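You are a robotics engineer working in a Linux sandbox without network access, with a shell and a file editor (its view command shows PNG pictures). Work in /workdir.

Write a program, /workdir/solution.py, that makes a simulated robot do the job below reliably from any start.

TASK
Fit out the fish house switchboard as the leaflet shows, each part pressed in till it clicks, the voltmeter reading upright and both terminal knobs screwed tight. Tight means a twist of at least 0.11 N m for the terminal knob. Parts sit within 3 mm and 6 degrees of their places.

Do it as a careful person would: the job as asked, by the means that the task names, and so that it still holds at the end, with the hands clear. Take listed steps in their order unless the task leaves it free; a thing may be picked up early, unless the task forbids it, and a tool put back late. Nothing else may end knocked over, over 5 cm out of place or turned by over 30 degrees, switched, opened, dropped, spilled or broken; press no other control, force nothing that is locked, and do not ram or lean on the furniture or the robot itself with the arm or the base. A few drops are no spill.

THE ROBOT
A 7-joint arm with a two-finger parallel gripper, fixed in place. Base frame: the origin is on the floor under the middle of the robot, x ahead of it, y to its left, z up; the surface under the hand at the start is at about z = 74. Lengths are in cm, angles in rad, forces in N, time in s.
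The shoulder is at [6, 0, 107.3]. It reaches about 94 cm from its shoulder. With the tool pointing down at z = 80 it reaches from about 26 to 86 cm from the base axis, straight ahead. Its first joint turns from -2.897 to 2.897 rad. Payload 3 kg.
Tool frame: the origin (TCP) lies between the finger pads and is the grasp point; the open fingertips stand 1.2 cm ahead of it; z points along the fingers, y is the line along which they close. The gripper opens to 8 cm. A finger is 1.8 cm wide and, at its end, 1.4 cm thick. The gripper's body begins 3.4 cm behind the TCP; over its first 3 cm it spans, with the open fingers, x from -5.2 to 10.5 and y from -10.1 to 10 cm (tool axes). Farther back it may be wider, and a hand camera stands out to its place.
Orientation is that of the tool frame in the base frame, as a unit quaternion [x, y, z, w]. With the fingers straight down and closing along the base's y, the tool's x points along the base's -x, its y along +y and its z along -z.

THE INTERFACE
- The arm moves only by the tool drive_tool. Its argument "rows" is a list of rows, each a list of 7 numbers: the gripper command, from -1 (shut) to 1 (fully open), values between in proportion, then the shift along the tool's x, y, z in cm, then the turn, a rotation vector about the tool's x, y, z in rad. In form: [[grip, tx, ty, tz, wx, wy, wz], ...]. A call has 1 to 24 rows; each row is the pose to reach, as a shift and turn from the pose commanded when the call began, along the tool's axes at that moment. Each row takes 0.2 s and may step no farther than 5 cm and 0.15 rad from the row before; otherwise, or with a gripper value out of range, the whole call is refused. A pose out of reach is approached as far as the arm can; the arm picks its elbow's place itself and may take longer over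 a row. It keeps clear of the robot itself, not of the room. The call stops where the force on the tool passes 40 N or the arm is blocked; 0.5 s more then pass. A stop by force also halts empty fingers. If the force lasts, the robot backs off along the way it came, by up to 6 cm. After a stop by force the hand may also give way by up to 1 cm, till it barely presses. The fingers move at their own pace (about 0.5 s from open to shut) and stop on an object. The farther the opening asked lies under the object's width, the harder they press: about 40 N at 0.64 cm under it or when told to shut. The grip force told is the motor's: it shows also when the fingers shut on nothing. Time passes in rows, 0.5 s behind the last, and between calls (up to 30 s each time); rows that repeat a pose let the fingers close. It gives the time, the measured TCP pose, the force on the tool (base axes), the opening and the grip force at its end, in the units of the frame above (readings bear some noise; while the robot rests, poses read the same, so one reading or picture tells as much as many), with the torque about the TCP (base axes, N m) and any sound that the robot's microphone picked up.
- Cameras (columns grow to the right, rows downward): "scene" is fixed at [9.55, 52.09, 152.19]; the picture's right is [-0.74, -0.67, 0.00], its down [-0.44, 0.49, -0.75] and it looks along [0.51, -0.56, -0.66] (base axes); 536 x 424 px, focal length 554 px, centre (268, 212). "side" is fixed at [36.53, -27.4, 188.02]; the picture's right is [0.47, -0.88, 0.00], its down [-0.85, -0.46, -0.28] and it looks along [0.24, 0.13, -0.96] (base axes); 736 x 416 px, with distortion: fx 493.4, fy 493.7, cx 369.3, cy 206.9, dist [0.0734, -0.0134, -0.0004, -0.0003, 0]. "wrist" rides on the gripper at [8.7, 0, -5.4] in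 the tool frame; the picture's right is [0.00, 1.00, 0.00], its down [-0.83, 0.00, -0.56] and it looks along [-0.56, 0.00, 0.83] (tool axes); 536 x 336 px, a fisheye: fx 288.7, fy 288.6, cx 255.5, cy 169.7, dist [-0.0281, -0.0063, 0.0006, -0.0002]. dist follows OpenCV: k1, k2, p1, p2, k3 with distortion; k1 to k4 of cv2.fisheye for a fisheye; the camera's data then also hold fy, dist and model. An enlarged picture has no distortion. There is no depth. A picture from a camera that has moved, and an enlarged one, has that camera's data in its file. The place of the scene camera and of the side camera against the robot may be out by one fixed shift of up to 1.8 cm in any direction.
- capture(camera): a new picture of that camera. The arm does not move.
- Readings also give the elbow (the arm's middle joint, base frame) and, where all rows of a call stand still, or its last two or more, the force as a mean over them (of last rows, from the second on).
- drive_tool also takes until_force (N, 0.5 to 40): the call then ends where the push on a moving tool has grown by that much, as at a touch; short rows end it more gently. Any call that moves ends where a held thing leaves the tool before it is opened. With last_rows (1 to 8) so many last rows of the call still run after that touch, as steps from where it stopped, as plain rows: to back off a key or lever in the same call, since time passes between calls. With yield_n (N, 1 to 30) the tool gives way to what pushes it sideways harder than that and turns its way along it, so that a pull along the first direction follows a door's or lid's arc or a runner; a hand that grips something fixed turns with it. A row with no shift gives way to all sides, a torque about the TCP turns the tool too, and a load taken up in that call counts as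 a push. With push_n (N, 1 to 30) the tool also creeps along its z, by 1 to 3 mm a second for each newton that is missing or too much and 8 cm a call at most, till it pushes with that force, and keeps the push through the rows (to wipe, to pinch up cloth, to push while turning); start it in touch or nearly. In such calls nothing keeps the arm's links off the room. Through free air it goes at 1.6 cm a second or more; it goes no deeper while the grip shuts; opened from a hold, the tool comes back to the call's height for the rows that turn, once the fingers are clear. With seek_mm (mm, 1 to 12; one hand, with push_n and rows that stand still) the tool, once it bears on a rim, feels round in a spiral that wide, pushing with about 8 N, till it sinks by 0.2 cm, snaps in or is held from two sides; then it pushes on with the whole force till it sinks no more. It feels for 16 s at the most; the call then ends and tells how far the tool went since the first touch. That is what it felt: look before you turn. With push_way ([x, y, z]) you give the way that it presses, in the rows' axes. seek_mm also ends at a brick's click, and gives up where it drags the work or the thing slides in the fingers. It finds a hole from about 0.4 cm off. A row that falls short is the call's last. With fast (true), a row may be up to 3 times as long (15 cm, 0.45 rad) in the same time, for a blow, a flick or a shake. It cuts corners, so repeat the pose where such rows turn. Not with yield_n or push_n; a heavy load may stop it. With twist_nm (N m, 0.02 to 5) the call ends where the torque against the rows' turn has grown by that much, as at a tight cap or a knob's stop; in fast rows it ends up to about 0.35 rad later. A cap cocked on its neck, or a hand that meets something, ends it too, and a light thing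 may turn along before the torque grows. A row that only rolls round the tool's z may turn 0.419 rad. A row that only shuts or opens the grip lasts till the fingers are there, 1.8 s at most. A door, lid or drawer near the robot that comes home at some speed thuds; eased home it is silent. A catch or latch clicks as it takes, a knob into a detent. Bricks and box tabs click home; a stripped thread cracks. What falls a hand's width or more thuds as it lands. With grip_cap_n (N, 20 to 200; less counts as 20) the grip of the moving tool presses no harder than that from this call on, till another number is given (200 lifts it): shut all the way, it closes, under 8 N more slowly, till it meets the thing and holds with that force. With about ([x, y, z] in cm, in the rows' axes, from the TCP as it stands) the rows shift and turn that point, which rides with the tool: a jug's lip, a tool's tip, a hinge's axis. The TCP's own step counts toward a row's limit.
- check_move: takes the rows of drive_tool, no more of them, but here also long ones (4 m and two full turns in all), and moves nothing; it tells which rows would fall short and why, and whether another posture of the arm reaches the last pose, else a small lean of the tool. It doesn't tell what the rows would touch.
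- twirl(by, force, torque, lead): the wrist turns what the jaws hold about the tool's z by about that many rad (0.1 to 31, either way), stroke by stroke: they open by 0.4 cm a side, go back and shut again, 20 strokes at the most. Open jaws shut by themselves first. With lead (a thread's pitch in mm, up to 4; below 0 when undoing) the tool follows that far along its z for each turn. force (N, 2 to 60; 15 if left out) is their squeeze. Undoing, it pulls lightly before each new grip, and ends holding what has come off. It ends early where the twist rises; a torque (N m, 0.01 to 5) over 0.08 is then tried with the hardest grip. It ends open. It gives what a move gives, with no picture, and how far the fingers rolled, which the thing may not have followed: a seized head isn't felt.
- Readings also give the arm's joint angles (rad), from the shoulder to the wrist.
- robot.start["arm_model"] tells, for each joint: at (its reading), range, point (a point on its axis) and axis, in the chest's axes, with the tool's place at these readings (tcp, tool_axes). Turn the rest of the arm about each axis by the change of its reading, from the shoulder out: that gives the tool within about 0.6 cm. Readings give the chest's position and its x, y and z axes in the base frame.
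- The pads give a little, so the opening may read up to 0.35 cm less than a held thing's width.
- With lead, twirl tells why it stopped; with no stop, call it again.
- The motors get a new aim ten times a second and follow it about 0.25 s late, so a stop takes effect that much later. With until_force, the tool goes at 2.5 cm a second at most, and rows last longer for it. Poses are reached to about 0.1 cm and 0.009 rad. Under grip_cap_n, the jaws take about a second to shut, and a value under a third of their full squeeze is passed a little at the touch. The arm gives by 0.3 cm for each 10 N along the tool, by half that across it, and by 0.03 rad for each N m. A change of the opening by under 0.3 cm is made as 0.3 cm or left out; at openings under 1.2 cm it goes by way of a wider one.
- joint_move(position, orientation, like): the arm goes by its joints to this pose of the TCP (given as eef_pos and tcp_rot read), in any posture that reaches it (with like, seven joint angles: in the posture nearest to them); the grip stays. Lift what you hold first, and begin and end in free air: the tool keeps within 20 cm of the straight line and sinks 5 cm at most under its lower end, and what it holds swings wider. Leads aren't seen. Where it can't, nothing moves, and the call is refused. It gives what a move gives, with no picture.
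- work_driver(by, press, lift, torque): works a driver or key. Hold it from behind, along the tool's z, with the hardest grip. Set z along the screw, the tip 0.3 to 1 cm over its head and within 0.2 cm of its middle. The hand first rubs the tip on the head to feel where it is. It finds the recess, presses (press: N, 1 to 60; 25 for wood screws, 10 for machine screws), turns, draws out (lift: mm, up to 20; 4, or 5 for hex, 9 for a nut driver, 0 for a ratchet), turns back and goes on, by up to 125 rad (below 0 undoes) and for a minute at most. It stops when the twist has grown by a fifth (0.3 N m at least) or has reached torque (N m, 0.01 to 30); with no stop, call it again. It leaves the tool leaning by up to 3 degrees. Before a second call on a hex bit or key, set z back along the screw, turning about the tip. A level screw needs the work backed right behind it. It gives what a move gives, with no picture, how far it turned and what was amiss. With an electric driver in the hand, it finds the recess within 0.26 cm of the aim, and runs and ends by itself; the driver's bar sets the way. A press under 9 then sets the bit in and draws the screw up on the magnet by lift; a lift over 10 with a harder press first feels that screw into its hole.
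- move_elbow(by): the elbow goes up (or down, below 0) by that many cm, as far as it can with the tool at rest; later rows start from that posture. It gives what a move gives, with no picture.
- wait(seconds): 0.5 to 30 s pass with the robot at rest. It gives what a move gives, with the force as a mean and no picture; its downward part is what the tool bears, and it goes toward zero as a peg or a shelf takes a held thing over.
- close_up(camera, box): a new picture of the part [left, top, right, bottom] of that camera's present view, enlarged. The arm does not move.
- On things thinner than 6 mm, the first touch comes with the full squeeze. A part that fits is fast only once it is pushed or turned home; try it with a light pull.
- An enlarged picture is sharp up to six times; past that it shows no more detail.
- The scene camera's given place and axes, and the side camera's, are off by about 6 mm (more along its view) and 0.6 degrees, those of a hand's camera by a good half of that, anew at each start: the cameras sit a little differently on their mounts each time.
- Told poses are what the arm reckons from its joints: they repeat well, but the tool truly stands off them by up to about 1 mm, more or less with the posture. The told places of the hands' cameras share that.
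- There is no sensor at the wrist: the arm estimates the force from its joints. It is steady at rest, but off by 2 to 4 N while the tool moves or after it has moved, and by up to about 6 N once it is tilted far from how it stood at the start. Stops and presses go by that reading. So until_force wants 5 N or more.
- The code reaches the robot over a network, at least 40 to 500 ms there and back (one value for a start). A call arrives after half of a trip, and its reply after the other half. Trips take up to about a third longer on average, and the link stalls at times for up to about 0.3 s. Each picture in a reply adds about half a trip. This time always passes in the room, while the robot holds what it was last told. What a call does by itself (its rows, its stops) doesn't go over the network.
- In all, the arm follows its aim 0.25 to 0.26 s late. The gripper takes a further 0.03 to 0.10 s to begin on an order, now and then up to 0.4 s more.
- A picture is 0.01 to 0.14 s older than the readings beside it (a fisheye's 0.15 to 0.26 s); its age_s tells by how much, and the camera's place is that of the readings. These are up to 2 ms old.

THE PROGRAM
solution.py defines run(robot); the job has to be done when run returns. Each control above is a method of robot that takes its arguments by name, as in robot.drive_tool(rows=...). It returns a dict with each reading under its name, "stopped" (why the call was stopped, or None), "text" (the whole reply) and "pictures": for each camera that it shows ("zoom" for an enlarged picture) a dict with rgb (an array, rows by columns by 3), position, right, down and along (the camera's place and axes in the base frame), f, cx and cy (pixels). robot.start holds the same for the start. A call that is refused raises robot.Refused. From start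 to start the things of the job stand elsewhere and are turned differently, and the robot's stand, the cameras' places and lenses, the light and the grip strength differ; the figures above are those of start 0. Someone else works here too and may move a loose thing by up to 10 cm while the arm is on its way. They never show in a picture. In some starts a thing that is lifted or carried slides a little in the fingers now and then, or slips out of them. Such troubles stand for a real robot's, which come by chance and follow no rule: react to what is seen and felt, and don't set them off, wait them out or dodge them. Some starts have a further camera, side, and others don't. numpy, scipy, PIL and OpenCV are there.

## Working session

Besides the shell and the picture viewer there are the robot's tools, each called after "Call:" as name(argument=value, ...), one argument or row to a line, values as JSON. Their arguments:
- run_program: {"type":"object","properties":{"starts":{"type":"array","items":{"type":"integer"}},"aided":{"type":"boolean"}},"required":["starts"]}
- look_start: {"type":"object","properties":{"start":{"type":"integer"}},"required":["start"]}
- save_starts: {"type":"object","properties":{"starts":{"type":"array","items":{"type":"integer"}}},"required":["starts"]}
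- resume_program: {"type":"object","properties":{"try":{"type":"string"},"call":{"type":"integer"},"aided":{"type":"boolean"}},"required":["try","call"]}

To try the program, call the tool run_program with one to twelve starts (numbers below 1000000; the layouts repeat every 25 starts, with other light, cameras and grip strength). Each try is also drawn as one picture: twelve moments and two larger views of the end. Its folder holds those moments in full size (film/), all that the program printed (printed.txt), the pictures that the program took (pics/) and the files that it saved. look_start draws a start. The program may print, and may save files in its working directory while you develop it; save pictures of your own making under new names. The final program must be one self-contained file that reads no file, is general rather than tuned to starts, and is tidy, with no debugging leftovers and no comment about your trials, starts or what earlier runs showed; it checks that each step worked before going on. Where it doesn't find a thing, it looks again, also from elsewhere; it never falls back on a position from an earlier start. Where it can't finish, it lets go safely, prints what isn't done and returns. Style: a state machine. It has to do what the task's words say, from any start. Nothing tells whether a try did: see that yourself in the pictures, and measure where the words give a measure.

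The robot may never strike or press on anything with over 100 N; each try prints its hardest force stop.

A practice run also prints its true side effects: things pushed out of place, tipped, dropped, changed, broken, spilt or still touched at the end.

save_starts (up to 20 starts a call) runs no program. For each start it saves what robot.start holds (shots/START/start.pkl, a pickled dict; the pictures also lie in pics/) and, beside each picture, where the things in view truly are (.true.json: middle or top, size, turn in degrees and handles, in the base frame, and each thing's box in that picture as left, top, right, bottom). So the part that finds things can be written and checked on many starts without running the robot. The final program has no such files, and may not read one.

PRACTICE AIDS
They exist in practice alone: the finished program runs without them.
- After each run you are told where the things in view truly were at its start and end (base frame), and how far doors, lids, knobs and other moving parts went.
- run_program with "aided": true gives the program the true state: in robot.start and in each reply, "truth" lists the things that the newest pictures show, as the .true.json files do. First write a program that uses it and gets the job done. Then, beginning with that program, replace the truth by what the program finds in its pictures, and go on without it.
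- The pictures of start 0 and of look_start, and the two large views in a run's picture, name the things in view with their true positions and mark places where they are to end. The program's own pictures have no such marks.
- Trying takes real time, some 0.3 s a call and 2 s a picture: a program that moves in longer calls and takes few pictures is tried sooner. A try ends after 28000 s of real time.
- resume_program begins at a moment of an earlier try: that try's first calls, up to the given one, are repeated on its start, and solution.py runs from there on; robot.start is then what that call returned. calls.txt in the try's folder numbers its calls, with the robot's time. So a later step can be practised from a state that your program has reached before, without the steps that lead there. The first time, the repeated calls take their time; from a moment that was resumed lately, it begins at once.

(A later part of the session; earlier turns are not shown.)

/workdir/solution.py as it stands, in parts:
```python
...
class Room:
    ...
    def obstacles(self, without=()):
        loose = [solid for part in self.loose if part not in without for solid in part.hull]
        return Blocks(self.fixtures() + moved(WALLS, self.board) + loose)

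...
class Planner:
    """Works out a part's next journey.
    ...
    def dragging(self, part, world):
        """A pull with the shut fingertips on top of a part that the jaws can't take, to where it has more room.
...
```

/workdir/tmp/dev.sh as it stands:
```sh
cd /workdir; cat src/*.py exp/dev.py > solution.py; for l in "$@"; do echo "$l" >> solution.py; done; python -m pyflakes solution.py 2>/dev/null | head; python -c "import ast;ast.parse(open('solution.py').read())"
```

```bash
cd /workdir && cat src/h_planner.py src/i_scout.py
```

```text
# ---------------------------------------------------------------- planning

PAD = np.array(list(itertools.product(np.linspace(-PAD_HALF, PAD_HALF, 19), np.linspace(-PAD_HALF, TIP, 22))))
LOOSE_TILTS, FITTING_TILTS = (0, 6, 12, 18, 24, 32, 44, 47, 50, -6, -12, -24), (0, 8, 16, -8, 24)
SHORTFALLS = (0, 8, 16, 24, 30)
THIN, JAW_PLAY, RELEASE, DRAG = 0.45, 1.3, 0.85, 5.0


@dataclass
class Grasp:
    """A tool pose for taking a part at some spot. Its width is None where the jaws meet the part askew."""
    tool: np.ndarray
    spot: np.ndarray
    width: float
    opening: float
    cost: float


@dataclass
class Transfer:
    """One journey of a part, onto the "board", the "rack" or the "bench" or as a "drag", and how many will follow it."""
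    part: Part
    grasp: Grasp
    goal: np.ndarray
    onto: str
    cost: float
    to_follow: int

    @property
    def held(self):
        """The part's pose in the tool's frame."""
        return inverse(self.grasp.tool) @ self.part.pose


def tools_of(grasps):
    return np.reshape([grasp.tool for grasp in grasps], (-1, 4, 4))


def pinch(spot, across, up, tilt, rise, clearance):
    """The tool pose whose pads cover a spot that lies so high over a floor, with their corners clear of that floor."""
    ahead = np.cross(up, across)
    sine, cosine = np.sin(np.radians(tilt)), np.cos(np.radians(tilt))
    heights = PAD @ (sine, -cosine)
    lift = max(clearance - heights.min(), rise - heights.mean())
    covering = PAD[heights + lift < max(2 * rise, clearance + THIN)]
    place = spot + (lift - rise) * up - (covering @ (cosine, sine)).mean() * ahead
    return pose(place, np.c_[ahead, across, -up]) @ turn(Y, tilt)


def fitting_grasps(part, tilt):
    """Grasps from above that leave free all that goes into the board."""
    return [Grasp(part.pose @ pinch(grip.height * Z, side * grip.axis, Z, tilt, grip.height, grip.height - 0.35),
                  apply(part.pose, grip.height * Z), grip.width, min(grip.width + JAW_PLAY, FULL_OPENING), 0)
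            for grip in part.kind.grips if grip.firm for side in (1, -1)]


def loose_grasps(part, yaws=()):
    """Grasps with level jaws: at the part's grips and, askew, across its middle along the given headings."""
    corners, floor = apply(part.pose, part.kind.points), part.floor
    lines = [(part.pose[:3, :3] @ grip.axis, apply(part.pose, grip.height * Z), grip.width) for grip in part.kind.grips]
    lines = [(unit(across * (1, 1, 0)), spot, width) for across, spot, width in lines if abs(across[2]) < 0.14]
    lines += [(turn(Z, yaw)[:3, 0], part.middle, None) for yaw in yaws]
    grasps = []
    for (across, spot, width), side, tilt in itertools.product(lines, (1, -1), LOOSE_TILTS):
        rise = spot[2] - floor
        span = 2 * np.abs((corners - spot) @ across).max()
        tool = pinch(spot, side * across, Z, tilt, rise, 0 if rise < THIN else 0.2)
        cost = abs(tilt) / 25 + (0 if width else 4 + 3 * span / part.kind.radius)
        if span < FULL_OPENING - 0.5:
            grasps.append(Grasp(tool, spot, width, min(span + JAW_PLAY, FULL_OPENING), cost))
    return grasps


def scant_grasps(part, grasps):
    """The grasps with less play in the jaws, and shifted every way in which the pads' rims still catch the part."""
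    floor, top = part.floor, apply(part.pose, part.kind.points)[:, 2].max()
    can_rise = top - floor > 1.4 and not (part.kind.is_round and 25 < part.slant < 155)
    heights = np.arange(floor + 0.025, top, 0.05)
    scant = []
    for grasp, rise in itertools.product(grasps, (0, 1) if can_rise else (0,)):
        lifted = raised(grasp.tool, rise * (top - 0.8 - FINGER_BLOCKS.lowest(grasp.tool[None])[0]))
        ahead, line = np.cross(Z, lifted[:3, 1]), grasp.spot * (1, 1, 0) + np.outer(heights, Z)
        for shift in np.arange(-1.25, 1.3, 0.25):
            on_pad = (line - lifted[:3, 3] - shift * ahead) @ lifted[:3, :3]
            covered = 0.05 * ((np.abs(on_pad[:, 0]) < PAD_HALF - 0.1) & (np.abs(on_pad[:, 2]) < TIP - 0.05)).sum()
            if covered >= min(0.5, 0.45 * (top - floor)):
                scant.append(Grasp(pose(shift * ahead) @ lifted, grasp.spot, None if rise else grasp.width,
                                   grasp.opening - JAW_PLAY / 2, grasp.cost + 4 * abs(shift) + rise))
    return scant


def turned_over(part, grasp, slant, height):
    """The part, turned about the jaws' line to a slant and set on z = 0; None if the hand would hit a floor that much lower.

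    A squat part, or one that is laid down, may be let go short of that slant and of the floor: it topples the rest of the way.
    """
    across, axis = grasp.tool[:3, 1], part.pose[:3, 2]
    whole = wrapped(slant - np.degrees(np.arctan2(np.cross(Z, axis) @ across, axis[2])))
    topples = slant != 0 or part.kind.family in ("knob", "cover")
    for short in SHORTFALLS if topples else SHORTFALLS[:1]:
        attitude = part.kind.settled(turn(across, whole - np.sign(whole) * short) @ pose(axes=part.pose[:3, :3]))
        tool = (attitude @ inverse(part.pose) @ grasp.tool)[None]
        fall = max(0, -FINGER_BLOCKS.lowest(tool)[0] - height)
        if fall < (0.4 if topples else 0.05) and BODY_BLOCKS.lowest(tool)[0] + height + fall > 0.2 * topples:
            return raised(attitude, fall)
    return None


class Planner:
    """Works out a part's next journey.

    An upright part is fitted. One that lies is first stood up, a fuse in the rack, and one on its head is
    first laid down. A part that can't be taken in the way that this needs is first shifted to a better spot.
    """

    def __init__(self, pilot):
        self.pilot, self.room = pilot, pilot.room
        self.failed, self.tried, self.taken = [], [], []

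    def next_journey(self, parts, seat):
        """The journey that brings one of the parts nearest to the seat, or None."""
        plans = [plan for plan in (self.plan(part, seat) for part in parts) if plan]
        if plans:
            return min(plans, key=lambda plan: 20 * plan.to_follow + plan.cost)
        shifts = (self.shifting(part, self.room.obstacles([part])) for part in parts)
        drags = (self.dragging(part, self.room.obstacles([part])) for part in parts)
        resorts = itertools.chain(drags, shifts) if len(self.tried) % 3 == 2 else itertools.chain(shifts, drags)
        return self.clearing(parts, seat) or next(filter(None, resorts), None)

    def plan(self, part, seat, without=()):
        """The part's next journey, with the likeliest sort of grasp that serves, or None."""
        world = self.room.obstacles([part, *without])
        if part.slant < 25:
            tilts = FITTING_TILTS[:1] if part.kind.family == "knob" else FITTING_TILTS
            choices = (self.fittings(part, seat, tilt, world) for tilt in tilts)
        else:
            choices = (self.turnings(part, self.grasps(part, scant), world) for scant in (False, True))
        for onward in filter(None, choices):
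            for best in self.best_grasps(part, [t.grasp for t in onward], world, [t.cost for t in onward]):
                return onward[best]
            shift = None if self.room.is_in_slot(part) else self.shifting(part, world, onward)
            if shift:
                return shift
        return None

    def clearing(self, parts, seat):
        """A journey that takes another part out of the way of one of these."""
        for part in parts:
            spots = [part.middle] + [self.room.rack[:3, 3]] * (part.kind.family == "fuse")
            others = sorted((other for other in self.room.loose if other is not part),
                            key=lambda other: np.linalg.norm(np.subtract(spots, other.middle), axis=1).min())[:6]
            for count in range(1, len(others) + 1):
                wanted = self.plan(part, seat, others[:count])
                if wanted:
                    poses = (wanted.grasp.tool, wanted.goal @ inverse(wanted.held))
                    kept = [solid for tool in poses for solid in moved(HAND_BODY + fingers(wanted.grasp.opening), tool)]
                    kept = Blocks(kept)
                    for other in sorted(others[:count], key=lambda other: kept.gaps_to(Blocks(other.kind.hull), other.pose[None])):
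                        transfer = self.shifting(other, self.room.obstacles([other]), kept_free=kept)
                        if transfer:
                            return transfer
        return None

    def reachable(self, tools, gaps, costs, world, wanted=1):
        """The indices of the cheapest few poses that have room for the hand and that the arm gets to from above."""
        order = np.argsort(costs + 2 * np.maximum(1.2 - gaps, 0))
        order, found = order[((gaps > 0.15) & self.pilot.arm.within_span(tools))[order]], []
        for batch in np.array_split(order, len(order) // 80 + 1) if len(order) else []:
            both = np.concatenate([tools[batch], self.pilot.hover(tools[batch])])
            found += list(batch[self.pilot.arm_fits(both, world).reshape(2, -1).all(0)])
            if len(found) >= wanted:
                break
        return found[:wanted]

    def grasps(self, part, scant, yaws=()):
        """The loose grasps in which the hand keeps clear of the part itself and of what it rests on."""
        grasps = loose_grasps(part, yaws)
        grasps = scant_grasps(part, grasps) if scant else grasps
        tools, openings = tools_of(grasps), [grasp.opening for grasp in grasps]
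        itself = Blocks(part.solids)
        gaps = np.where(np.less(openings, FULL_OPENING), itself.gaps_to(BODY_BLOCKS, tools),
                        self.pilot.hand_gaps(tools, openings, itself))
        gaps = np.minimum(gaps, BODY_BLOCKS.lowest(tools) - part.floor)
        return [grasp for grasp, gap in zip(grasps, gaps) if gap > 0.18]

    def best_grasps(self, part, grasps, world, costs, wanted=1, spare=0.15):
        """The indices of the cheapest few grasps that can be made where the part is."""
        if not grasps:
            return []
        tools, openings = tools_of(grasps), [grasp.opening for grasp in grasps]
        lift = pose(0.45 * Z * (part.floor > self.room.bench + 0.5))
        gaps = self.pilot.hand_gaps(lift @ tools, openings, world) + 0.05 - spare
        return self.reachable(tools, gaps, self.with_failures(tools, costs), world, wanted)

    def with_failures(self, tools, costs):
        """The costs of some poses, with those of getting there and of being like a pose that has failed."""
        costs = np.array(costs) + self.pilot.efforts(tools)
        for tool in self.failed:
            unlike = (np.abs(tools - tool)[:, :3] / (1, 1, 1, 5)).max((1, 2))
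            costs += 6 * (unlike < 0.3) + 6 * (unlike < 0.05)
        return costs

    def fittings(self, part, seat, tilt, world):
        """All grasps of that tilt with which the upright part could be put on its seat."""
        goals = np.array([seat @ turn(Z, yaw) for yaw in range(0, 360, part.kind.repeat or 45)])
        options = []
        for grasp in fitting_grasps(part, tilt):
            tools = goals @ inverse(part.pose) @ grasp.tool
            gaps = self.pilot.hand_gaps(pose(0.3 * Z) @ tools, grasp.width + RELEASE, world)
            costs = self.pilot.efforts(tools, grasp.tool) + np.maximum(0.8 - gaps, 0) + abs(tilt)
            options += [Transfer(part, grasp, goals[i], "board", costs[i], 0)
                        for i in self.reachable(tools, gaps, costs, world)]
        return options

    def turnings(self, part, grasps, world):
        """Those of the grasps with which the part could be stood up or, from its head, laid down."""
        kind, options = part.kind, []
        slants = [0] if part.slant < 135 else np.multiply((1, -1), angle_between(kind.rests[1][:3, 2], Z))
        for grasp, slant in itertools.product(grasps, slants):
            into_rack = kind.family == "fuse" and slant == 0
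            attitude = turned_over(part, grasp, slant, (RACK_HEIGHT - kind.depth) * into_rack)
            if attitude is None:
                continue
            option = (self.placing(part, grasp, self.rack_goals(part), "rack", world, 0.6) if into_rack
                      else self.placing(part, grasp, self.bench_goals(kind, attitude, world), "bench", world))
            if option:
                on_edge = kind.family == "fuse" and abs(attitude[2, 0]) > 0.7
                option.cost += grasp.cost + abs(abs(slant) - angle_between(attitude[:3, 2], Z)) / 5 + 10 * on_edge
                options.append(option)
        return options

    def shifting(self, part, world, onward=(), kept_free=None):
        """A journey over the bench, to a spot where one of the onward journeys can begin."""
        goals = self.bench_goals(part.kind, part.kind.settled(pose(axes=part.pose[:3, :3])), world)
        if kept_free:
            goals = goals[kept_free.gaps_to(Blocks(part.kind.hull), goals) > 2]
        if onward:
            good = set()
            for transfer in sorted(onward, key=lambda transfer: transfer.cost)[::len(onward) // 4 + 1]:
                tools = goals @ inverse(transfer.held)
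                gaps = np.minimum(world.gaps_to(BODY_BLOCKS, tools), world.gaps_to(FINGER_BLOCKS, tools) - 1) - 1.3
                good.update(self.reachable(tools, gaps, self.detours(part, goals), world, 60))
            goals = goals[sorted(good)]
        for scant in (False, True) if len(goals) else ():
            grasps = self.grasps(part, scant, heading(self.room.board[:3, 0]) + np.arange(0, 180, 10))
            for i in self.best_grasps(part, grasps, world, [grasp.cost for grasp in grasps], 8, 0 if scant else 0.15):
                transfer = self.placing(part, grasps[i], goals, "bench", world)
                if transfer:
                    transfer.to_follow = 1 + scant + max([0] + [other.to_follow for other in onward])
                    return transfer
        return None

    def dragging(self, part, world):
        """A pull with the shut fingertips on top of a part that the jaws can't take, to where it has more room.

        It goes toward the part's foot if it can, so that one that stands on a narrow side topples the right way.
        """
        shape, shares = Blocks(part.kind.solids), np.linspace(0, 1, 6)
        paths = np.array([[pose(share * DRAG * turn(Z, yaw)[:3, 0]) for share in shares] for yaw in range(0, 360, 15)])
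        places = (paths @ raised(part.pose, 0.25)).reshape(-1, 4, 4)
        gaps = world.gaps_to(shape, places).reshape(len(paths), -1)
        over_holes = self.room.holes().gaps_to(shape, places).reshape(len(paths), -1)[:, -1] < 0
        far = np.linalg.norm((paths[:, -1] @ part.pose)[:, :2, 3] - self.pilot.arm.shoulder[:2], axis=1) - 70
        costs = np.maximum(far, 0) / 2 + 6 * over_holes - gaps.sum(1) + paths[:, -1, :3, 3] @ part.pose[:3, 2] / 2
        top = np.r_[part.middle[:2], apply(part.pose, part.kind.points)[:, 2].max()]
        shifts = [0 * X] + [part.kind.radius / 2 * turn(Z, yaw)[:3, 0] for yaw in range(0, 360, 45)]
        tools, efforts = [], []
        for yaw, tilt, shift in itertools.product(range(0, 360, 15), (0, 15, 30, 45, -15), shifts):
            tool = leaning((0, 0, 0), yaw, tilt)
            tools.append(pose(top + shift - apply(tool, (-np.sign(tilt) * PAD_HALF, 0, TIP))) @ tool)
            efforts.append(abs(tilt) / 5 + 8 * np.linalg.norm(shift) / part.kind.radius)
        tools = np.array(tools)
        for way in [way for way in np.argsort(costs) if gaps[way].min() > min(gaps[way, 0], 0.2) - 0.05][:6]:
            along = (paths[way, :, None] @ tools).reshape(-1, 4, 4)
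            room_for_hand = self.pilot.hand_gaps(along, 0, world).reshape(len(shares), -1).min(0)
            for i in self.reachable(tools, room_for_hand, self.with_failures(tools, efforts), world, 8):
                if self.pilot.arm_fits(paths[way, 1:] @ tools[i], world).all():
                    return Transfer(part, Grasp(tools[i], top, None, 0, 0), paths[way, -1] @ part.pose, "drag", 0, 3)
        return None

    def putting_back(self, transfer, held):
        """The journey to a free spot of the bench for a part in the jaws, turned as it was taken."""
        part, world = transfer.part, self.room.obstacles()
        attitude = pose(axes=transfer.grasp.tool[:3, :3] @ held[:3, :3])
        part = Part(part.kind, pose(self.pilot.hand.aim[:3, 3]) @ attitude)
        grasp = Grasp(part.pose @ inverse(held), part.middle, transfer.grasp.width, transfer.grasp.opening, 0)
        return self.placing(part, grasp, self.bench_goals(part.kind, part.kind.settled(attitude), world), "bench", world, 0.4)

    def rack_goals(self, part):
        goals = [self.room.rack @ pose((*slot, 0)) @ turn(Z, yaw) for slot in RACK_SLOTS for yaw in (0, 180)]
        return np.reshape([goal for goal in goals if all(np.linalg.norm(other.middle - goal[:3, 3]) > 3
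                                                         for other in self.room.loose if other is not part)], (-1, 4, 4))

    def bench_goals(self, kind, attitude, world):
        """Poses in free spots of the bench, at a handy distance from the arm and away from the bench's edge."""
        spots = poses_from([self.room.on_bench(x, y) for x in range(-52, 53, 4) for y in range(-33, 12, 4)], np.eye(3))
        distances = np.linalg.norm(spots[:, :2, 3] - self.pilot.arm.shoulder[:2], axis=1)
        free = (distances > 43) & (distances < 72) & (world.gaps(spots[:, None], [kind.radius] * 3) > 2)
        for place in self.taken:
            free &= np.linalg.norm(spots[:, :3, 3] - place, axis=1) > 14
        spots = spots[free]
        return (spots[:, None] @ np.array([turn(Z, yaw) @ attitude for yaw in range(0, 360, 30)])).reshape(-1, 4, 4)

    def detours(self, part, goals):
        """What each goal costs for being out of the way, too near the arm to be taken from above, or tried before."""
        places = (part.middle, self.room.board[:3, 3], self.pilot.arm.shoulder, *self.tried)
        there, onward, out, *tried = (np.linalg.norm((goals[:, :3, 3] - place)[:, :2], axis=1) for place in places)
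        return (there + onward) / 20 + np.maximum(50 - out, 0) + sum(5 * (distance < 6) for distance in tried)

    def placing(self, part, grasp, goals, onto, world, short=0.0):
        """The journey to the best of the goals, or None. The hand may stop short of them by some height."""
        if not len(goals):
            return None
        tools = pose(short * Z) @ goals @ inverse(part.pose) @ grasp.tool
        gaps = self.pilot.hand_gaps(tools, grasp.opening, world) - 0.1
        costs = self.pilot.efforts(tools, grasp.tool) + self.detours(part, goals)
        for i in self.reachable(tools, gaps, costs, world):
            return Transfer(part, grasp, goals[i], onto, costs[i] + 2 * max(1.2 - gaps[i], 0), 1 + (part.slant > 135))
        return None


# ---------------------------------------------------------------- keeping track of the parts

NEAR_SPOTS = [(0, 12), (33, 10), (33, -20), (0, -20), (-33, -20), (-33, 10)]
ALL_SPOTS = [(x * side, y) for y, side in ((15, 1), (-7, -1), (-27, 1)) for x in (-44, -22, 0, 22, 44)]
BOARD_SPOTS = [(x, y) for y in (-4.5, 4.5) for x in (-10, 0, 10)]


class Reason(Enum):
    """Why a point is worth a look."""
    SEARCH = auto()
    PATCH = auto()
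    DOUBT = auto()


class Scout:
    """Keeps what is known of the room in step with what the camera sees."""

    def __init__(self, hand, room):
        self.hand, self.room = hand, room
        self.leads, self.dismissed, self.doubted, self.rack_support = [], [], [], 0.0

    def wanted(self):
        return Counter(kind for kind, _ in STEPS[len(self.room.fitted):])

    def missing(self):
        return self.wanted() - Counter(part.kind for part in self.room.loose)

    def knows_all(self):
        return not self.missing() and self.room.leaflet is not None and self.room.rack is not None

    def solids_near(self, point, but=None):
        known = self.room.fixtures() + [solid for part in self.room.loose if part is not but for solid in part.hull]
        return [solid for solid in known if not solid.is_print and np.linalg.norm(solid.middle - point) < solid.radius + 9]

    def next_lead(self):
        """The next point that is worth a look, and from how far; or None."""
        while self.leads:
            point, distance, reason = self.leads.pop(0)
            known = [part.middle for part in self.room.loose] + self.dismissed
            is_new = reason is not Reason.PATCH or all(np.linalg.norm((point - other)[:2]) > 3 for other in known)
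            if reason is Reason.DOUBT or (is_new and not self.knows_all()):
                return point, distance
        return None

    def plan_search(self, spots, distance, board_too=False):
        self.dismissed, self.doubted = [], []
        self.leads += [(self.room.on_bench(*spot), distance, Reason.SEARCH) for spot in spots]
        self.leads += [(apply(self.room.board, (*spot, 0)), 22, Reason.SEARCH) for spot in BOARD_SPOTS * board_too]

    def look_round(self, point):
        """Puts the surroundings of a point first among the leads, on the bench and on the board."""
        self.dismissed = []
        on_top = [apply(self.room.board, (*spot, 0)) for spot in BOARD_SPOTS]
        on_top = sorted((np.linalg.norm((spot - point)[:2]), i) for i, spot in enumerate(on_top))
        self.leads[:0] = [(np.r_[point[:2], self.room.bench], 30, Reason.DOUBT)] + [
            (apply(self.room.board, (*BOARD_SPOTS[i], 0)), 22, Reason.SEARCH) for distance, i in on_top if distance < 12]

    def measure_rack(self, guess):
        """Looks closely at a guess, and tells whether the rack is there. Of poses that agree, the surest is kept."""
        room = self.room
        others = [solid for solid in self.solids_near(guess[:3, 3]) if solid.paint != "timber"]
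        view = self.hand.look(guess[:3, 3], 9)
        rack, fit = refine(RACK, [view], guess, on_a_level(0.5, 3), 0.4, blockers=lambda _: others)
        has_moved = room.rack is None or np.abs((rack - room.rack) / (0.06, 0.06, 1, 0.5)).max() > 1
        if fit.support > (0.6 if has_moved else self.rack_support):
            room.rack, self.rack_support = rack, fit.support
        return fit.support > 0.6

    def find_fixtures(self, view):
        room = self.room
        if room.leaflet is None:
            room.leaflet = find_leaflet(view, room)
        if room.rack is None or (in_plain_view(view, room.rack[:3, 3], RACK_SIZE[0] / 2) and not self.measure_rack(room.rack)):
            guess = find_rack(view, room)
            if guess is not None:
                self.measure_rack(guess)

    def take_stock(self, point):
        """Forgets the parts that have gone from a wide picture, and takes a close look at each new patch in it."""
        room, view = self.room, self.hand.look()
        self.find_fixtures(view)
        looked, foreign = foreign_pixels(view, room)
        for part in list(room.loose):
            shadow = view.shadow_of(part.solids)
            if shadow.any() and looked[shadow].mean() > 0.9 and foreign[shadow].mean() < 0.12:
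                room.loose.remove(part)
        tried = []
        while self.missing():
            known = view.shadow_of(solid for part in room.loose for solid in part.solids)
            patches = [(middle, radius) for middle, radius
                       in blobs(view, foreign & ~ndimage.binary_dilation(known, iterations=4), room.bench + 1)
                       if radius < 9 and all(np.linalg.norm(middle - other) > 1 for other in tried)
                       and sum(np.linalg.norm(middle - other) < 2 for other in self.dismissed) < 2]
            if not patches:
                break
            middle, radius = patches[0]
            tried.append(middle)
            if not in_plain_view(view, middle, radius):
                self.leads.append((middle, 28, Reason.PATCH))
            elif not self.identify(self.hand.look(middle, max(3, radius + 1.5)), middle, 0.7 * radius, self.wanted()):
                self.dismissed.append(middle)
        if self.missing() and room.is_over_board(point):
            self.identify(self.hand.look(point, 8), point, 6, self.missing())

    def doubts(self, part):
        """How often a second look has failed to find a part in this very place."""
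        return sum(np.linalg.norm(part.middle - other) < 0.4 for other in self.doubted)

    def identify(self, view, middle, reach, kinds):
        part = recognise(view, self.room, middle, max(reach, 1.5), kinds, self.solids_near(middle))
        if part is None or self.doubts(part) > 3 or any(np.linalg.norm(part.middle - p.middle) < 1 for p in self.room.loose):
            return None
        self.room.loose.append(part)
        return part

    def look_again(self, part):
        """Takes a close look at a part's place, and returns the part that is there now, or None.

        A part that was doubted before and has since been found in the same place again is taken on trust.
        """
        view = self.hand.look(part.middle, part.kind.radius + 1.5)
        spread = [0.1, 0.1, 0.02, 0.05, 0.05, 0.05] if self.room.is_in_slot(part) else on_a_level(0.3, 10)
        found, support = settle(view, part.kind, part.pose, spread, 0.3, self.solids_near(part.middle, part))
        self.room.loose.remove(part)
        if support < SURE:
            other = self.identify(view, part.middle, 1.5, self.wanted())
            self.doubted += [part.middle] * (other is None)
            if other or self.doubts(part) < 2:
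                return other
            found = part.pose
        alike = [found @ turn(Z, yaw) for yaw in range(0, 360, part.kind.repeat or 360)]
        self.room.loose.append(Part(part.kind, max(alike, key=lambda other: other[:3, 0] @ part.pose[:3, 0])))
        return self.room.loose[-1]
```

```bash
cd /workdir && cat src/e_hand.py && cat exp/dev.py
```

```text
# ---------------------------------------------------------------- the hand

ROW_SHIFT, ROW_TURN, ROWS_A_CALL = 4.5, 0.13, 24
SIDE_GIVE = 0.016

# A press goes by these depths under the touch and steps for a row. The last one is brisk, to outrun the force stop.
PRESSES = [(0.6, 0.3), (1.0, 0.3), (1.35, 0.3), (1.7, 0.3), (2.0, 0.3), (2.9, 1.0)]
WRIST_PICTURE, WRIST_CENTRE, WRIST_F = (536, 336), np.array([255.5, 169.7]), 288.7


def straight(start, end, step=ROW_SHIFT):
    """Evenly spaced poses from just after the start up to the end."""
    shift = end[:3, 3] - start[:3, 3]
    spin = Rotation.from_matrix(end[:3, :3] @ start[:3, :3].T).as_rotvec()
    count = max(1, int(np.ceil(max(np.linalg.norm(shift) / step, np.linalg.norm(spin) / ROW_TURN))))
    shares = np.arange(1, count + 1)[:, None] / count
    return list(poses_from(start[:3, 3] + shares * shift, Rotation.from_rotvec(shares * spin).as_matrix() @ start[:3, :3]))


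class Hand:
    """The robot's controls in terms of poses, with its newest readings."""

    def __init__(self, robot):
        self.robot, self.arm, self.lens = robot, Kinematics(robot.start), Lens()
        self.asked, self.clicked = FULL_OPENING, False
        self.note(robot.start)
        self.aim = self.pose

    def note(self, reply):
        self.reply = reply
        self.pose = pose(reply["eef_pos"], Rotation.from_quat(reply["tcp_rot"]).as_matrix())
        self.joints, self.force = np.array(reply["joint angles"]), np.array(reply["ft_force"])
        self.opening = reply["gripper_width"]
        self.clicked |= "snap" in str(reply.get("heard"))
        self.steady = False
        return reply["stopped"]

    def drive(self, path, **options):
        """Goes through the poses, a row for each, and tells why it was stopped, if it was."""
        path = list(path)
        while path:
            sixes = [as_six(inverse(self.aim) @ target) for target in path[:ROWS_A_CALL]]
            steps = np.linalg.norm(np.diff(sixes, axis=0)[:, 3:], axis=1)
            count = 1 + np.argmax(np.r_[steps > 0.148, True])
            rows = [[2 * self.asked / FULL_OPENING - 1, *six.tolist()] for six in sixes[:count]]
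            if self.note(self.robot.drive_tool(rows=rows, **options)):
                self.aim = self.pose
                return self.reply["stopped"]
            self.aim, path = path[count - 1], path[count:]
        return None

    def move(self, target, step=ROW_SHIFT, **options):
        return self.drive(straight(self.aim, target, step), **options)

    def arrived(self):
        miss = as_six(inverse(self.aim) @ self.pose)
        if self.reply["stopped"] or np.linalg.norm(miss[:3]) > 0.4 or np.linalg.norm(miss[3:]) > 0.025:
            self.aim = self.pose
            return False
        return True

    def glide_to(self, target, step=ROW_SHIFT, **options):
        """Goes straight through free air, and tells whether it got there."""
        self.move(target, step, **options)
        return self.arrived()

    def swing_to(self, target, joints, splits=2):
        """Goes by the joints through free air, in parts if the whole is refused, and tells whether it got there."""
        if self.asked > 0 and abs(self.asked - self.opening) > 0.4:
            self.drive([self.aim])
        try:
            self.note(self.robot.joint_move(position=target[:3, 3].tolist(), like=joints.tolist(),
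                                            orientation=Rotation.from_matrix(target[:3, :3]).as_quat().tolist()))
        except self.robot.Refused:
            halfway = (self.joints + joints) / 2
            return (splits > 0 and self.swing_to(self.arm.forward(halfway[None])[0][0], halfway, splits - 1)
                    and self.swing_to(target, joints, splits - 1))
        self.aim = target
        return self.arrived()

    def command_jaws(self, opening):
        """Sets the opening that goes with the coming moves."""
        self.asked = float(np.clip(opening, 0, FULL_OPENING))

    def set_jaws(self, opening):
        self.command_jaws(opening)
        self.drive([self.aim])

    def feel_down(self, lowest, step):
        """Sinks step by step, down to a height at the most, and tells whether something bears the hand."""
        while self.aim[2, 3] > lowest + 0.01:
            stopped = self.move(raised(self.aim, -min(step, self.aim[2, 3] - lowest)), 0.25)
            if stopped or self.pose[2, 3] - self.aim[2, 3] > 0.14:
                return True
        return False

    def ease(self):
        """Takes off a push."""
        if np.linalg.norm((self.pose - self.aim)[:3, 3]) > 0.08:
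            self.move(pose(self.pose[:3, 3], self.aim[:3, :3]))

    def sink(self, lowest):
        """Pushes down lightly, giving way to the sides, as long as the hand sinks and is over a height."""
        before = np.inf
        while lowest < self.pose[2, 3] < before - 0.05:
            before = self.pose[2, 3]
            self.move(pose((*SIDE_GIVE * self.force[:2], before - 0.65 - self.aim[2, 3])) @ self.aim, 0.3)

    def press(self):
        """Presses down harder and harder, giving way to the sides, and tells whether something clicked."""
        touching, slant = pose(self.pose[:3, 3], self.aim[:3, :3]), np.zeros(2)
        for depth, step in PRESSES:
            for _ in range(3):
                if self.clicked:
                    return True
                height = touching[2, 3]
                if not self.move(pose((*slant * depth, -depth)) @ touching, step):
                    slant += SIDE_GIVE * self.force[:2] / depth
                touching[2, 3] = min(height, self.pose[2, 3])
                if touching[2, 3] > height - 0.2:
                    break
        return self.clicked

    def twirl(self, by, torque, pitch):
        """Turns what the jaws hold along its thread, for some strokes. Tells how far, and whether the twist stopped it."""
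        stopped = self.note(self.robot.twirl(by=by, force=15, torque=torque, lead=pitch * float(np.sign(by))))
        self.aim = self.pose
        self.command_jaws(self.opening)
        return abs(self.reply["fingers rolled"]), "torque" in str(stopped)

    def tighten(self, degrees, torque):
        """Reaches back with open jaws, shuts them hard and turns slowly, up to a twist."""
        start = self.aim
        self.move(start @ turn(Z, -degrees))
        self.set_jaws(0)
        self.drive([start @ turn(Z, back) for back in np.linspace(-degrees, 0, 15)], twist_nm=torque)

    def look(self, point=None, half=None):
        """An enlarged wrist picture: of all that lies ahead, or of so many cm round a point."""
        if not self.steady:
            self.note(self.robot.wait(seconds=0.5))
            self.steady = True
        frame = [55, 0, 456, 320]
        if point is not None:
            ahead = apply(inverse(self.pose @ CAMERA_MOUNT @ self.lens.seating), point)
            middle = WRIST_CENTRE + WRIST_F * unit(ahead[:2]) * np.radians(angle_between(ahead, Z))
            size = np.clip(WRIST_F * np.arctan(half / np.linalg.norm(ahead)), 25, 160)
            middle = np.clip(middle, (size, 12), np.subtract(WRIST_PICTURE, (size, 12)))
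            sizes = np.array([size, min(size, middle[1], WRIST_PICTURE[1] - middle[1])])
            frame = [int(edge) for edge in (*(middle - sizes), *(middle + sizes))]
        return View(self.robot.close_up(camera="wrist", box=frame)["pictures"]["zoom"], self.lens, self.opening)




# ================= dev harness =================
import pickle, time, io, traceback, os
np.set_printoptions(precision=2,suppress=True,linewidth=200)
LOG=[]; DEV={'calls':0,'pics':0,'views':[],'t':0}
def log(*a):
    s=' '.join(str(x) for x in a); LOG.append(s)
    with open('log.txt','a') as f: f.write(s+'\n')
class Pk(pickle.Pickler):
    def persistent_id(s,o):
        if isinstance(o,Kind): return ('kind',KINDS.index(o))
        if isinstance(o,Spy): return ('robot',0)
        if isinstance(o,type) and globals().get(o.__name__) is o and o.__module__==Job.__module__: return ('cls',o.__name__)
def unpk(path,robot):
    class U(pickle.Unpickler):
        def persistent_load(s,p): return KINDS[p[1]] if p[0]=='kind' else robot if p[0]=='robot' else globals()[p[1]]
    return U(open(path,'rb')).load()
class Spy:
    def __init__(s,r): s.r=r; s.start=r.start; s.Refused=r.Refused
    def __getattr__(s,n):
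        def call(**k):
            try: r=getattr(s.r,n)(**k)
            except s.r.Refused as e: log('   REFUSED',n,e,str(k)[:300]); raise
            DEV['calls']+=1; DEV['t']=r.get('time_s',DEV['t'])
            if 'truth' in r: DEV['truth']=r['truth']
            if n=='drive_tool': DEV['last']='%d%s'%(len(k['rows']),'u' if 'until_force' in k else '')
            return r
        return call
def wrap(cls,name,after):
    old=getattr(cls,name) if cls else globals()[name]
    def new(*a,**k):
        out=old(*a,**k); after(out,*a,**k); return out
    if cls: setattr(cls,name,new)
    else: globals()[name]=new
_drive=Hand.drive
def drive(h,path,**o):
    path=list(path); out=_drive(h,path,**o); r=h.reply
    log('   c%d t%.0f rows %s'%(DEV['calls'],r['time_s'],DEV.get('last')),'at',h.pose[:3,3],'err',h.pose[:3,3]-path[-1][:3,3],'%.1f'%np.degrees(np.linalg.norm(as_six(inverse(path[-1])@h.pose)[3:])),'F',h.force,'w',h.opening,*(['M',np.array(r['ft_torque'])] if h.force[2]>8 else []),r.get('heard',''),'STOP '+out if out else '')
    return out
Hand.drive=drive
def _look(v,h,*a,**k):
    DEV['views'].append((DEV['calls'],None,v.f,v.centre,v.told,v.opening,h.lens.seating,h.lens.gains)); v.n=DEV['pics']; DEV['pics']+=1
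    log('   c%d look v%d'%(DEV['calls'],v.n),*a)
wrap(Hand,'look',_look)
wrap(Hand,'twirl',lambda o,h,*a: log('   c%d twirl'%DEV['calls'],h.pose[:3,3],o,{k:v for k,v in h.reply.items() if k in('fingers rolled','strokes','heard','ft_torque')}))
def pdesc(p): return None if p is None else '%s %s sl%.0f y%.0f'%(p.kind.name,p.middle,p.slant,heading(p.pose[:3,2] if 20<p.slant<160 else p.pose[:3,0]))
wrap(None,'recognise',lambda o,v,room,m,*a: log('    recognise at',m,'->',pdesc(o)))
wrap(None,'calibrate',lambda o,l,room,*a: log('    cal',as_six(l.seating)*[1,1,1,57,57,57],room.board[:3,3],round(heading(room.board[:3,0]),2),round(o,2)))
wrap(None,'find_leaflet',lambda o,v,room: log('    leaflet',None if o is None else ((inverse(room.board)@o)[:3,3],round(heading((inverse(room.board)@o)[:3,0]),1))))
def _settle(o,v,k,g,*a): DEV['settle']=o[1]
wrap(None,'settle',_settle)
wrap(Scout,'look_again',lambda o,s,p: log('    look_again',pdesc(p),'->',pdesc(o),'%.2f'%DEV['settle']))
wrap(None,'seen_in_hand',lambda o,v,k,h: log('    in hand',apply(o[0],k.middle)-apply(h,k.middle),np.degrees(as_six(o[0]@inverse(h))[3:]),'%.2f'%o[1]))
def _refine(o,solids,views,g,*a,**k):
    if solids is BOARD or solids is RACK: log('    %s fit'%('board' if solids is BOARD else 'rack'),o[1].values[:3],'%.2f'%np.degrees(o[1].values[5]),'%.2f len %.0f'%(o[1].support,o[1].length),o[0][:3,3])
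wrap(None,'refine',_refine)
wrap(Pilot,'route',lambda o,p,g,*a: o is None and log('    NO ROUTE to',g[:3,3]))
def _probe(o,j,tool,offs): log('    probe ->',o,(inverse(j.transfer.goal)[:3,:3]@(j.hand.pose-tool)[:3,3]))
wrap(Job,'probe',_probe)
def _swing(o,h,t,q,*a): log('   c%d t%.0f swing'%(DEV['calls'],h.reply['time_s']),'at',h.pose[:3,3],'err',h.pose[:3,3]-t[:3,3],'q',h.joints.round(1),'dq %.2f'%np.abs(q-h.joints).max(),'w',h.opening,h.reply.get('heard',''),h.reply['stopped'] or '')
wrap(Hand,'swing_to',_swing)
def _press(o,j): log('    press ->',o.name)
wrap(Job,'press',_press)
TRAIL=[]
class Stop(Exception): pass
def spy_state(st):
    name=st.name.lower(); old=getattr(Job,name)
    def new(j):
        if st in (State.CHOOSE,State.SURVEY) or st in SAVE_AT:
            r=j.hand.reply; j.hand.reply={k:v for k,v in r.items() if k!='pictures'}
            with open('st_%04d_%s.pkl'%(DEV['calls'],name),'wb') as f: Pk(f).dump((j,st.name))
            pickle.dump(DEV['views'],open('views.pkl','wb'))
        if st is State.CHOOSE and len(j.room.fitted)>=STOP_AFTER: raise Stop
        log('%s c%d t%.0f cpu%.0f'%(st.name,DEV['calls'],DEV['t'],time.process_time()))
        out=old(j)
        if st is State.CHOOSE and j.transfer and out is State.APPROACH:
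            t=j.transfer; log('  >>',len(j.room.fitted),pdesc(t.part),'->',t.onto,t.goal[:3,3],'tilt %.0f'%np.degrees(np.arcsin(t.grasp.tool[2,0])),'width',t.grasp.width)
        if st is State.CHECK: TRAIL.append('[%d]'%len(j.room.fitted) if j.is_fast else 'LOOSE@%d'%DEV['calls'])
        if st is State.CARRY: TRAIL.append(j.transfer.onto[:2])
        if out in (State.PUT_BACK,State.RECOVER,State.PRESS_ON_TOP) or (out is State.FINISH and len(j.room.fitted)<18) or (out is State.SURVEY and st not in (State.SURVEY,State.CALIBRATE)): TRAIL.append('%s>%s@%d'%(st.name,out.name,DEV['calls']))
        return out
    setattr(Job,name,new)
SAVE_AT=(State.ALIGN,State.APPROACH,State.SCREW); STOP_AFTER=99; FIRST=0; RESUME=None
for st in State:
    if st is not State.DONE: spy_state(st)
_print=print
def print(*a):
    if a[0]=='Not fitted:': TRAIL.append('NF' if 'NF' not in TRAIL else '.')
    else: _print(*a)
def run(robot):
    spy=Spy(robot); t0=time.time()
    STEPS[:]=STEPS[FIRST:]+STEPS[:FIRST]
    try:
        if RESUME:
            job,st=unpk(RESUME,spy); DEV['calls']=int(RESUME.split('st_')[-1][:4]); job.run(State[st])
        else: Job(spy).run()
    except Stop: pass
    except Exception: print(traceback.format_exc()[-400:]); log(traceback.format_exc())
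    pickle.dump(DEV['views'],open('views.pkl','wb'))
    import re
    print(re.sub(r'(?:(?:be|ra|bo) )+',lambda m:str(len(m[0])//3) ,' '.join(TRAIL)).replace('] ',']')); print('calls',DEV['calls'],'pics',DEV['pics'],'t',DEV['t'],'cpu %.0f real %.0f'%(time.process_time(),time.time()-t0))
```

```bash
cd /workdir && cat > exp/dragtest.py <<'EOF'

# ---- practice only: drag each kind once
_nj=Planner.next_journey; DRAGGED=set()
def nj(p,parts,seat):
    for part in parts:
        if part.kind not in DRAGGED:
            t=p.dragging(part,p.room.obstacles([part]))
            if t: DRAGGED.add(part.kind); return t
    return _nj(p,parts,seat)
Planner.next_journey=nj
EOF
sh tmp/dev.sh FIRST=5 STOP_AFTER=9; cat exp/dragtest.py >> solution.py
```

```text
(no output)
```

Call:
run_program(
  starts=[50,56],
)

```text
start 50: the program ran to its end; ended at 1002 s after 500 calls; force stops 0; side effects: none; picture: runs/039_start50/film.png
truly, at the start (base frame, cm): flat fuse middle [78.1, -4.2, 74.2], turned -166.0 degrees; flat fuse middle [48.3, -33.3, 74.2], turned 114.0 degrees; flat fuse middle [45.8, -25.9, 74.2], turned 135.0 degrees; flat fuse middle [60.9, -29.2, 74.2], turned -113.0 degrees; flat fuse middle [36.8, -34.1, 74.2], turned 130.0 degrees; flat fuse middle [43.2, -31.7, 74.2], turned 55.0 degrees; fuse cover middle [75.8, -32.7, 75.2], turned -67.0 degrees; cube relay middle [46.9, 8.6, 75.4], turned -149.0 degrees; cube relay middle [78.0, 18.3, 75.4], turned 0.0 degrees; rocker switch middle [46.2, -0.1, 75.2], turned -107.0 degrees; rocker switch middle [68.6, 14.0, 75.2], turned 137.0 degrees; rocker switch middle [51.8, -26.7, 75.2], turned 37.0 degrees; voltmeter middle [79.3, 3.4, 75.8], turned 41.0 degrees; usb charger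 middle [59.8, 25.5, 75.8], turned -153.0 degrees; power outlet middle [59.8, 5.4, 75.8], turned -8.0 degrees; dome lamp middle [87.9, 25.0, 75.7], turned -157.0 degrees
truly, at the end (base frame, cm): flat fuse middle [78.1, -4.2, 74.2], turned -166.0 degrees; flat fuse middle [47.1, -25.5, 74.2], turned 112.0 degrees; flat fuse middle [40.9, -26.0, 74.2], turned 135.0 degrees; flat fuse middle [60.9, -29.2, 74.2], turned -113.0 degrees; flat fuse middle [36.8, -34.1, 74.2], turned 130.0 degrees; flat fuse middle [58.4, -22.5, 79.9], turned 90.0 degrees; fuse cover middle [61.0, -21.3, 80.0], turned -90.0 degrees; cube relay middle [64.0, -0.5, 80.4], turned 90.0 degrees; cube relay middle [78.0, 18.3, 75.4], turned 0.0 degrees; rocker switch middle [46.2, -0.1, 75.2], turned -107.0 degrees; rocker switch middle [68.6, 14.0, 75.2], turned 137.0 degrees; rocker switch middle [51.8, -26.7, 75.2], turned 37.0 degrees; voltmeter middle [69.8, -0.5, 77.7], turned -90.0 degrees; usb charger middle [69.8, -6.2, 77.7], turned -90.0 degrees; power outlet middle [69.8, -11.9, 77.7], turned -9.0 degrees; dome lamp middle [64.0, -11.9, 78.2], turned 144.0 degrees
DRAG>SURVEY@69 3[1]DRAG>SURVEY@142 1[2]DRAG>SURVEY@180 1[3]DRAG>SURVEY@224 1[4]DRAG>SURVEY@267 1[5]DRAG>SURVEY@305 1[6]DRAG>SURVEY@346 1[7]DRAG>SURVEY@385 3[8]DRAG>SURVEY@454 2[9]
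calls 499 pics 93 t 1001.9 cpu 70 real 1026

start 56: the program ran to its end; ended at 1011 s after 551 calls; force stops 2, the hardest at 40 N; side effects: none; picture: runs/039_start56/film.png
truly, at the start (base frame, cm): flat fuse middle [40.5, -0.6, 74.2], turned 164.0 degrees; flat fuse middle [50.4, 8.3, 74.2], turned -146.0 degrees; flat fuse middle [61.2, -32.0, 74.2], turned 96.0 degrees; flat fuse middle [76.9, -0.5, 74.2], turned 111.0 degrees; flat fuse middle [82.6, -23.8, 74.2], turned 150.0 degrees; flat fuse middle [41.7, 15.5, 74.2], turned -43.0 degrees; fuse cover middle [75.2, -12.1, 75.2], turned -143.0 degrees; cube relay middle [79.1, 7.0, 75.4], turned -157.0 degrees; cube relay middle [79.1, 16.2, 75.4], turned 179.0 degrees; rocker switch middle [48.4, 16.7, 75.2], turned -166.0 degrees; rocker switch middle [69.0, 45.3, 75.2], turned -163.0 degrees; rocker switch middle [49.1, 23.1, 75.2], turned -146.0 degrees; voltmeter middle [78.0, 46.9, 75.8], turned 42.0 degrees; usb charger middle [71.2, 29.1, 75.8], turned -83.0 degrees; power outlet middle [79.0, 23.9, 75.8], turned 105.0 degrees; dome lamp middle [54.4, 31.2, 75.7], turned 84.0 degrees
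truly, at the end (base frame, cm): flat fuse middle [40.5, -0.6, 74.2], turned 164.0 degrees; flat fuse middle [50.4, 8.3, 74.2], turned -146.0 degrees; flat fuse middle [58.4, -2.6, 79.9], turned -90.0 degrees; flat fuse middle [76.9, -0.5, 74.2], turned 111.0 degrees; flat fuse middle [82.6, -23.8, 74.2], turned 150.0 degrees; flat fuse middle [41.7, 15.5, 74.2], turned -43.0 degrees; fuse cover middle [61.0, -1.3, 80.0], turned -90.0 degrees; cube relay middle [64.0, 19.5, 80.3], turned 90.0 degrees; cube relay middle [79.1, 16.2, 75.4], turned 179.0 degrees; rocker switch middle [48.4, 16.7, 75.2], turned -166.0 degrees; rocker switch middle [69.0, 45.3, 75.2], turned -163.0 degrees; rocker switch middle [49.1, 23.1, 75.2], turned -146.0 degrees; voltmeter middle [69.8, 19.5, 77.7], turned -90.0 degrees; usb charger middle [69.8, 13.8, 77.7], turned -90.0 degrees; power outlet middle [69.8, 8.1, 77.7], turned 109.0 degrees; dome lamp middle [64.0, 8.1, 78.2], turned 28.0 degrees
DRAG>SURVEY@62 2[1]DRAG>SURVEY@121 1[2]DRAG>SURVEY@157 2[3]DRAG>SURVEY@218 2[4]DRAG>SURVEY@279 2[5]DRAG>SURVEY@332 1[6]DRAG>SURVEY@372 1[7]DRAG>SURVEY@414 3[8]DRAG>SURVEY@486 3[9]
calls 551 pics 92 t 1010.9 cpu 67 real 958
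```

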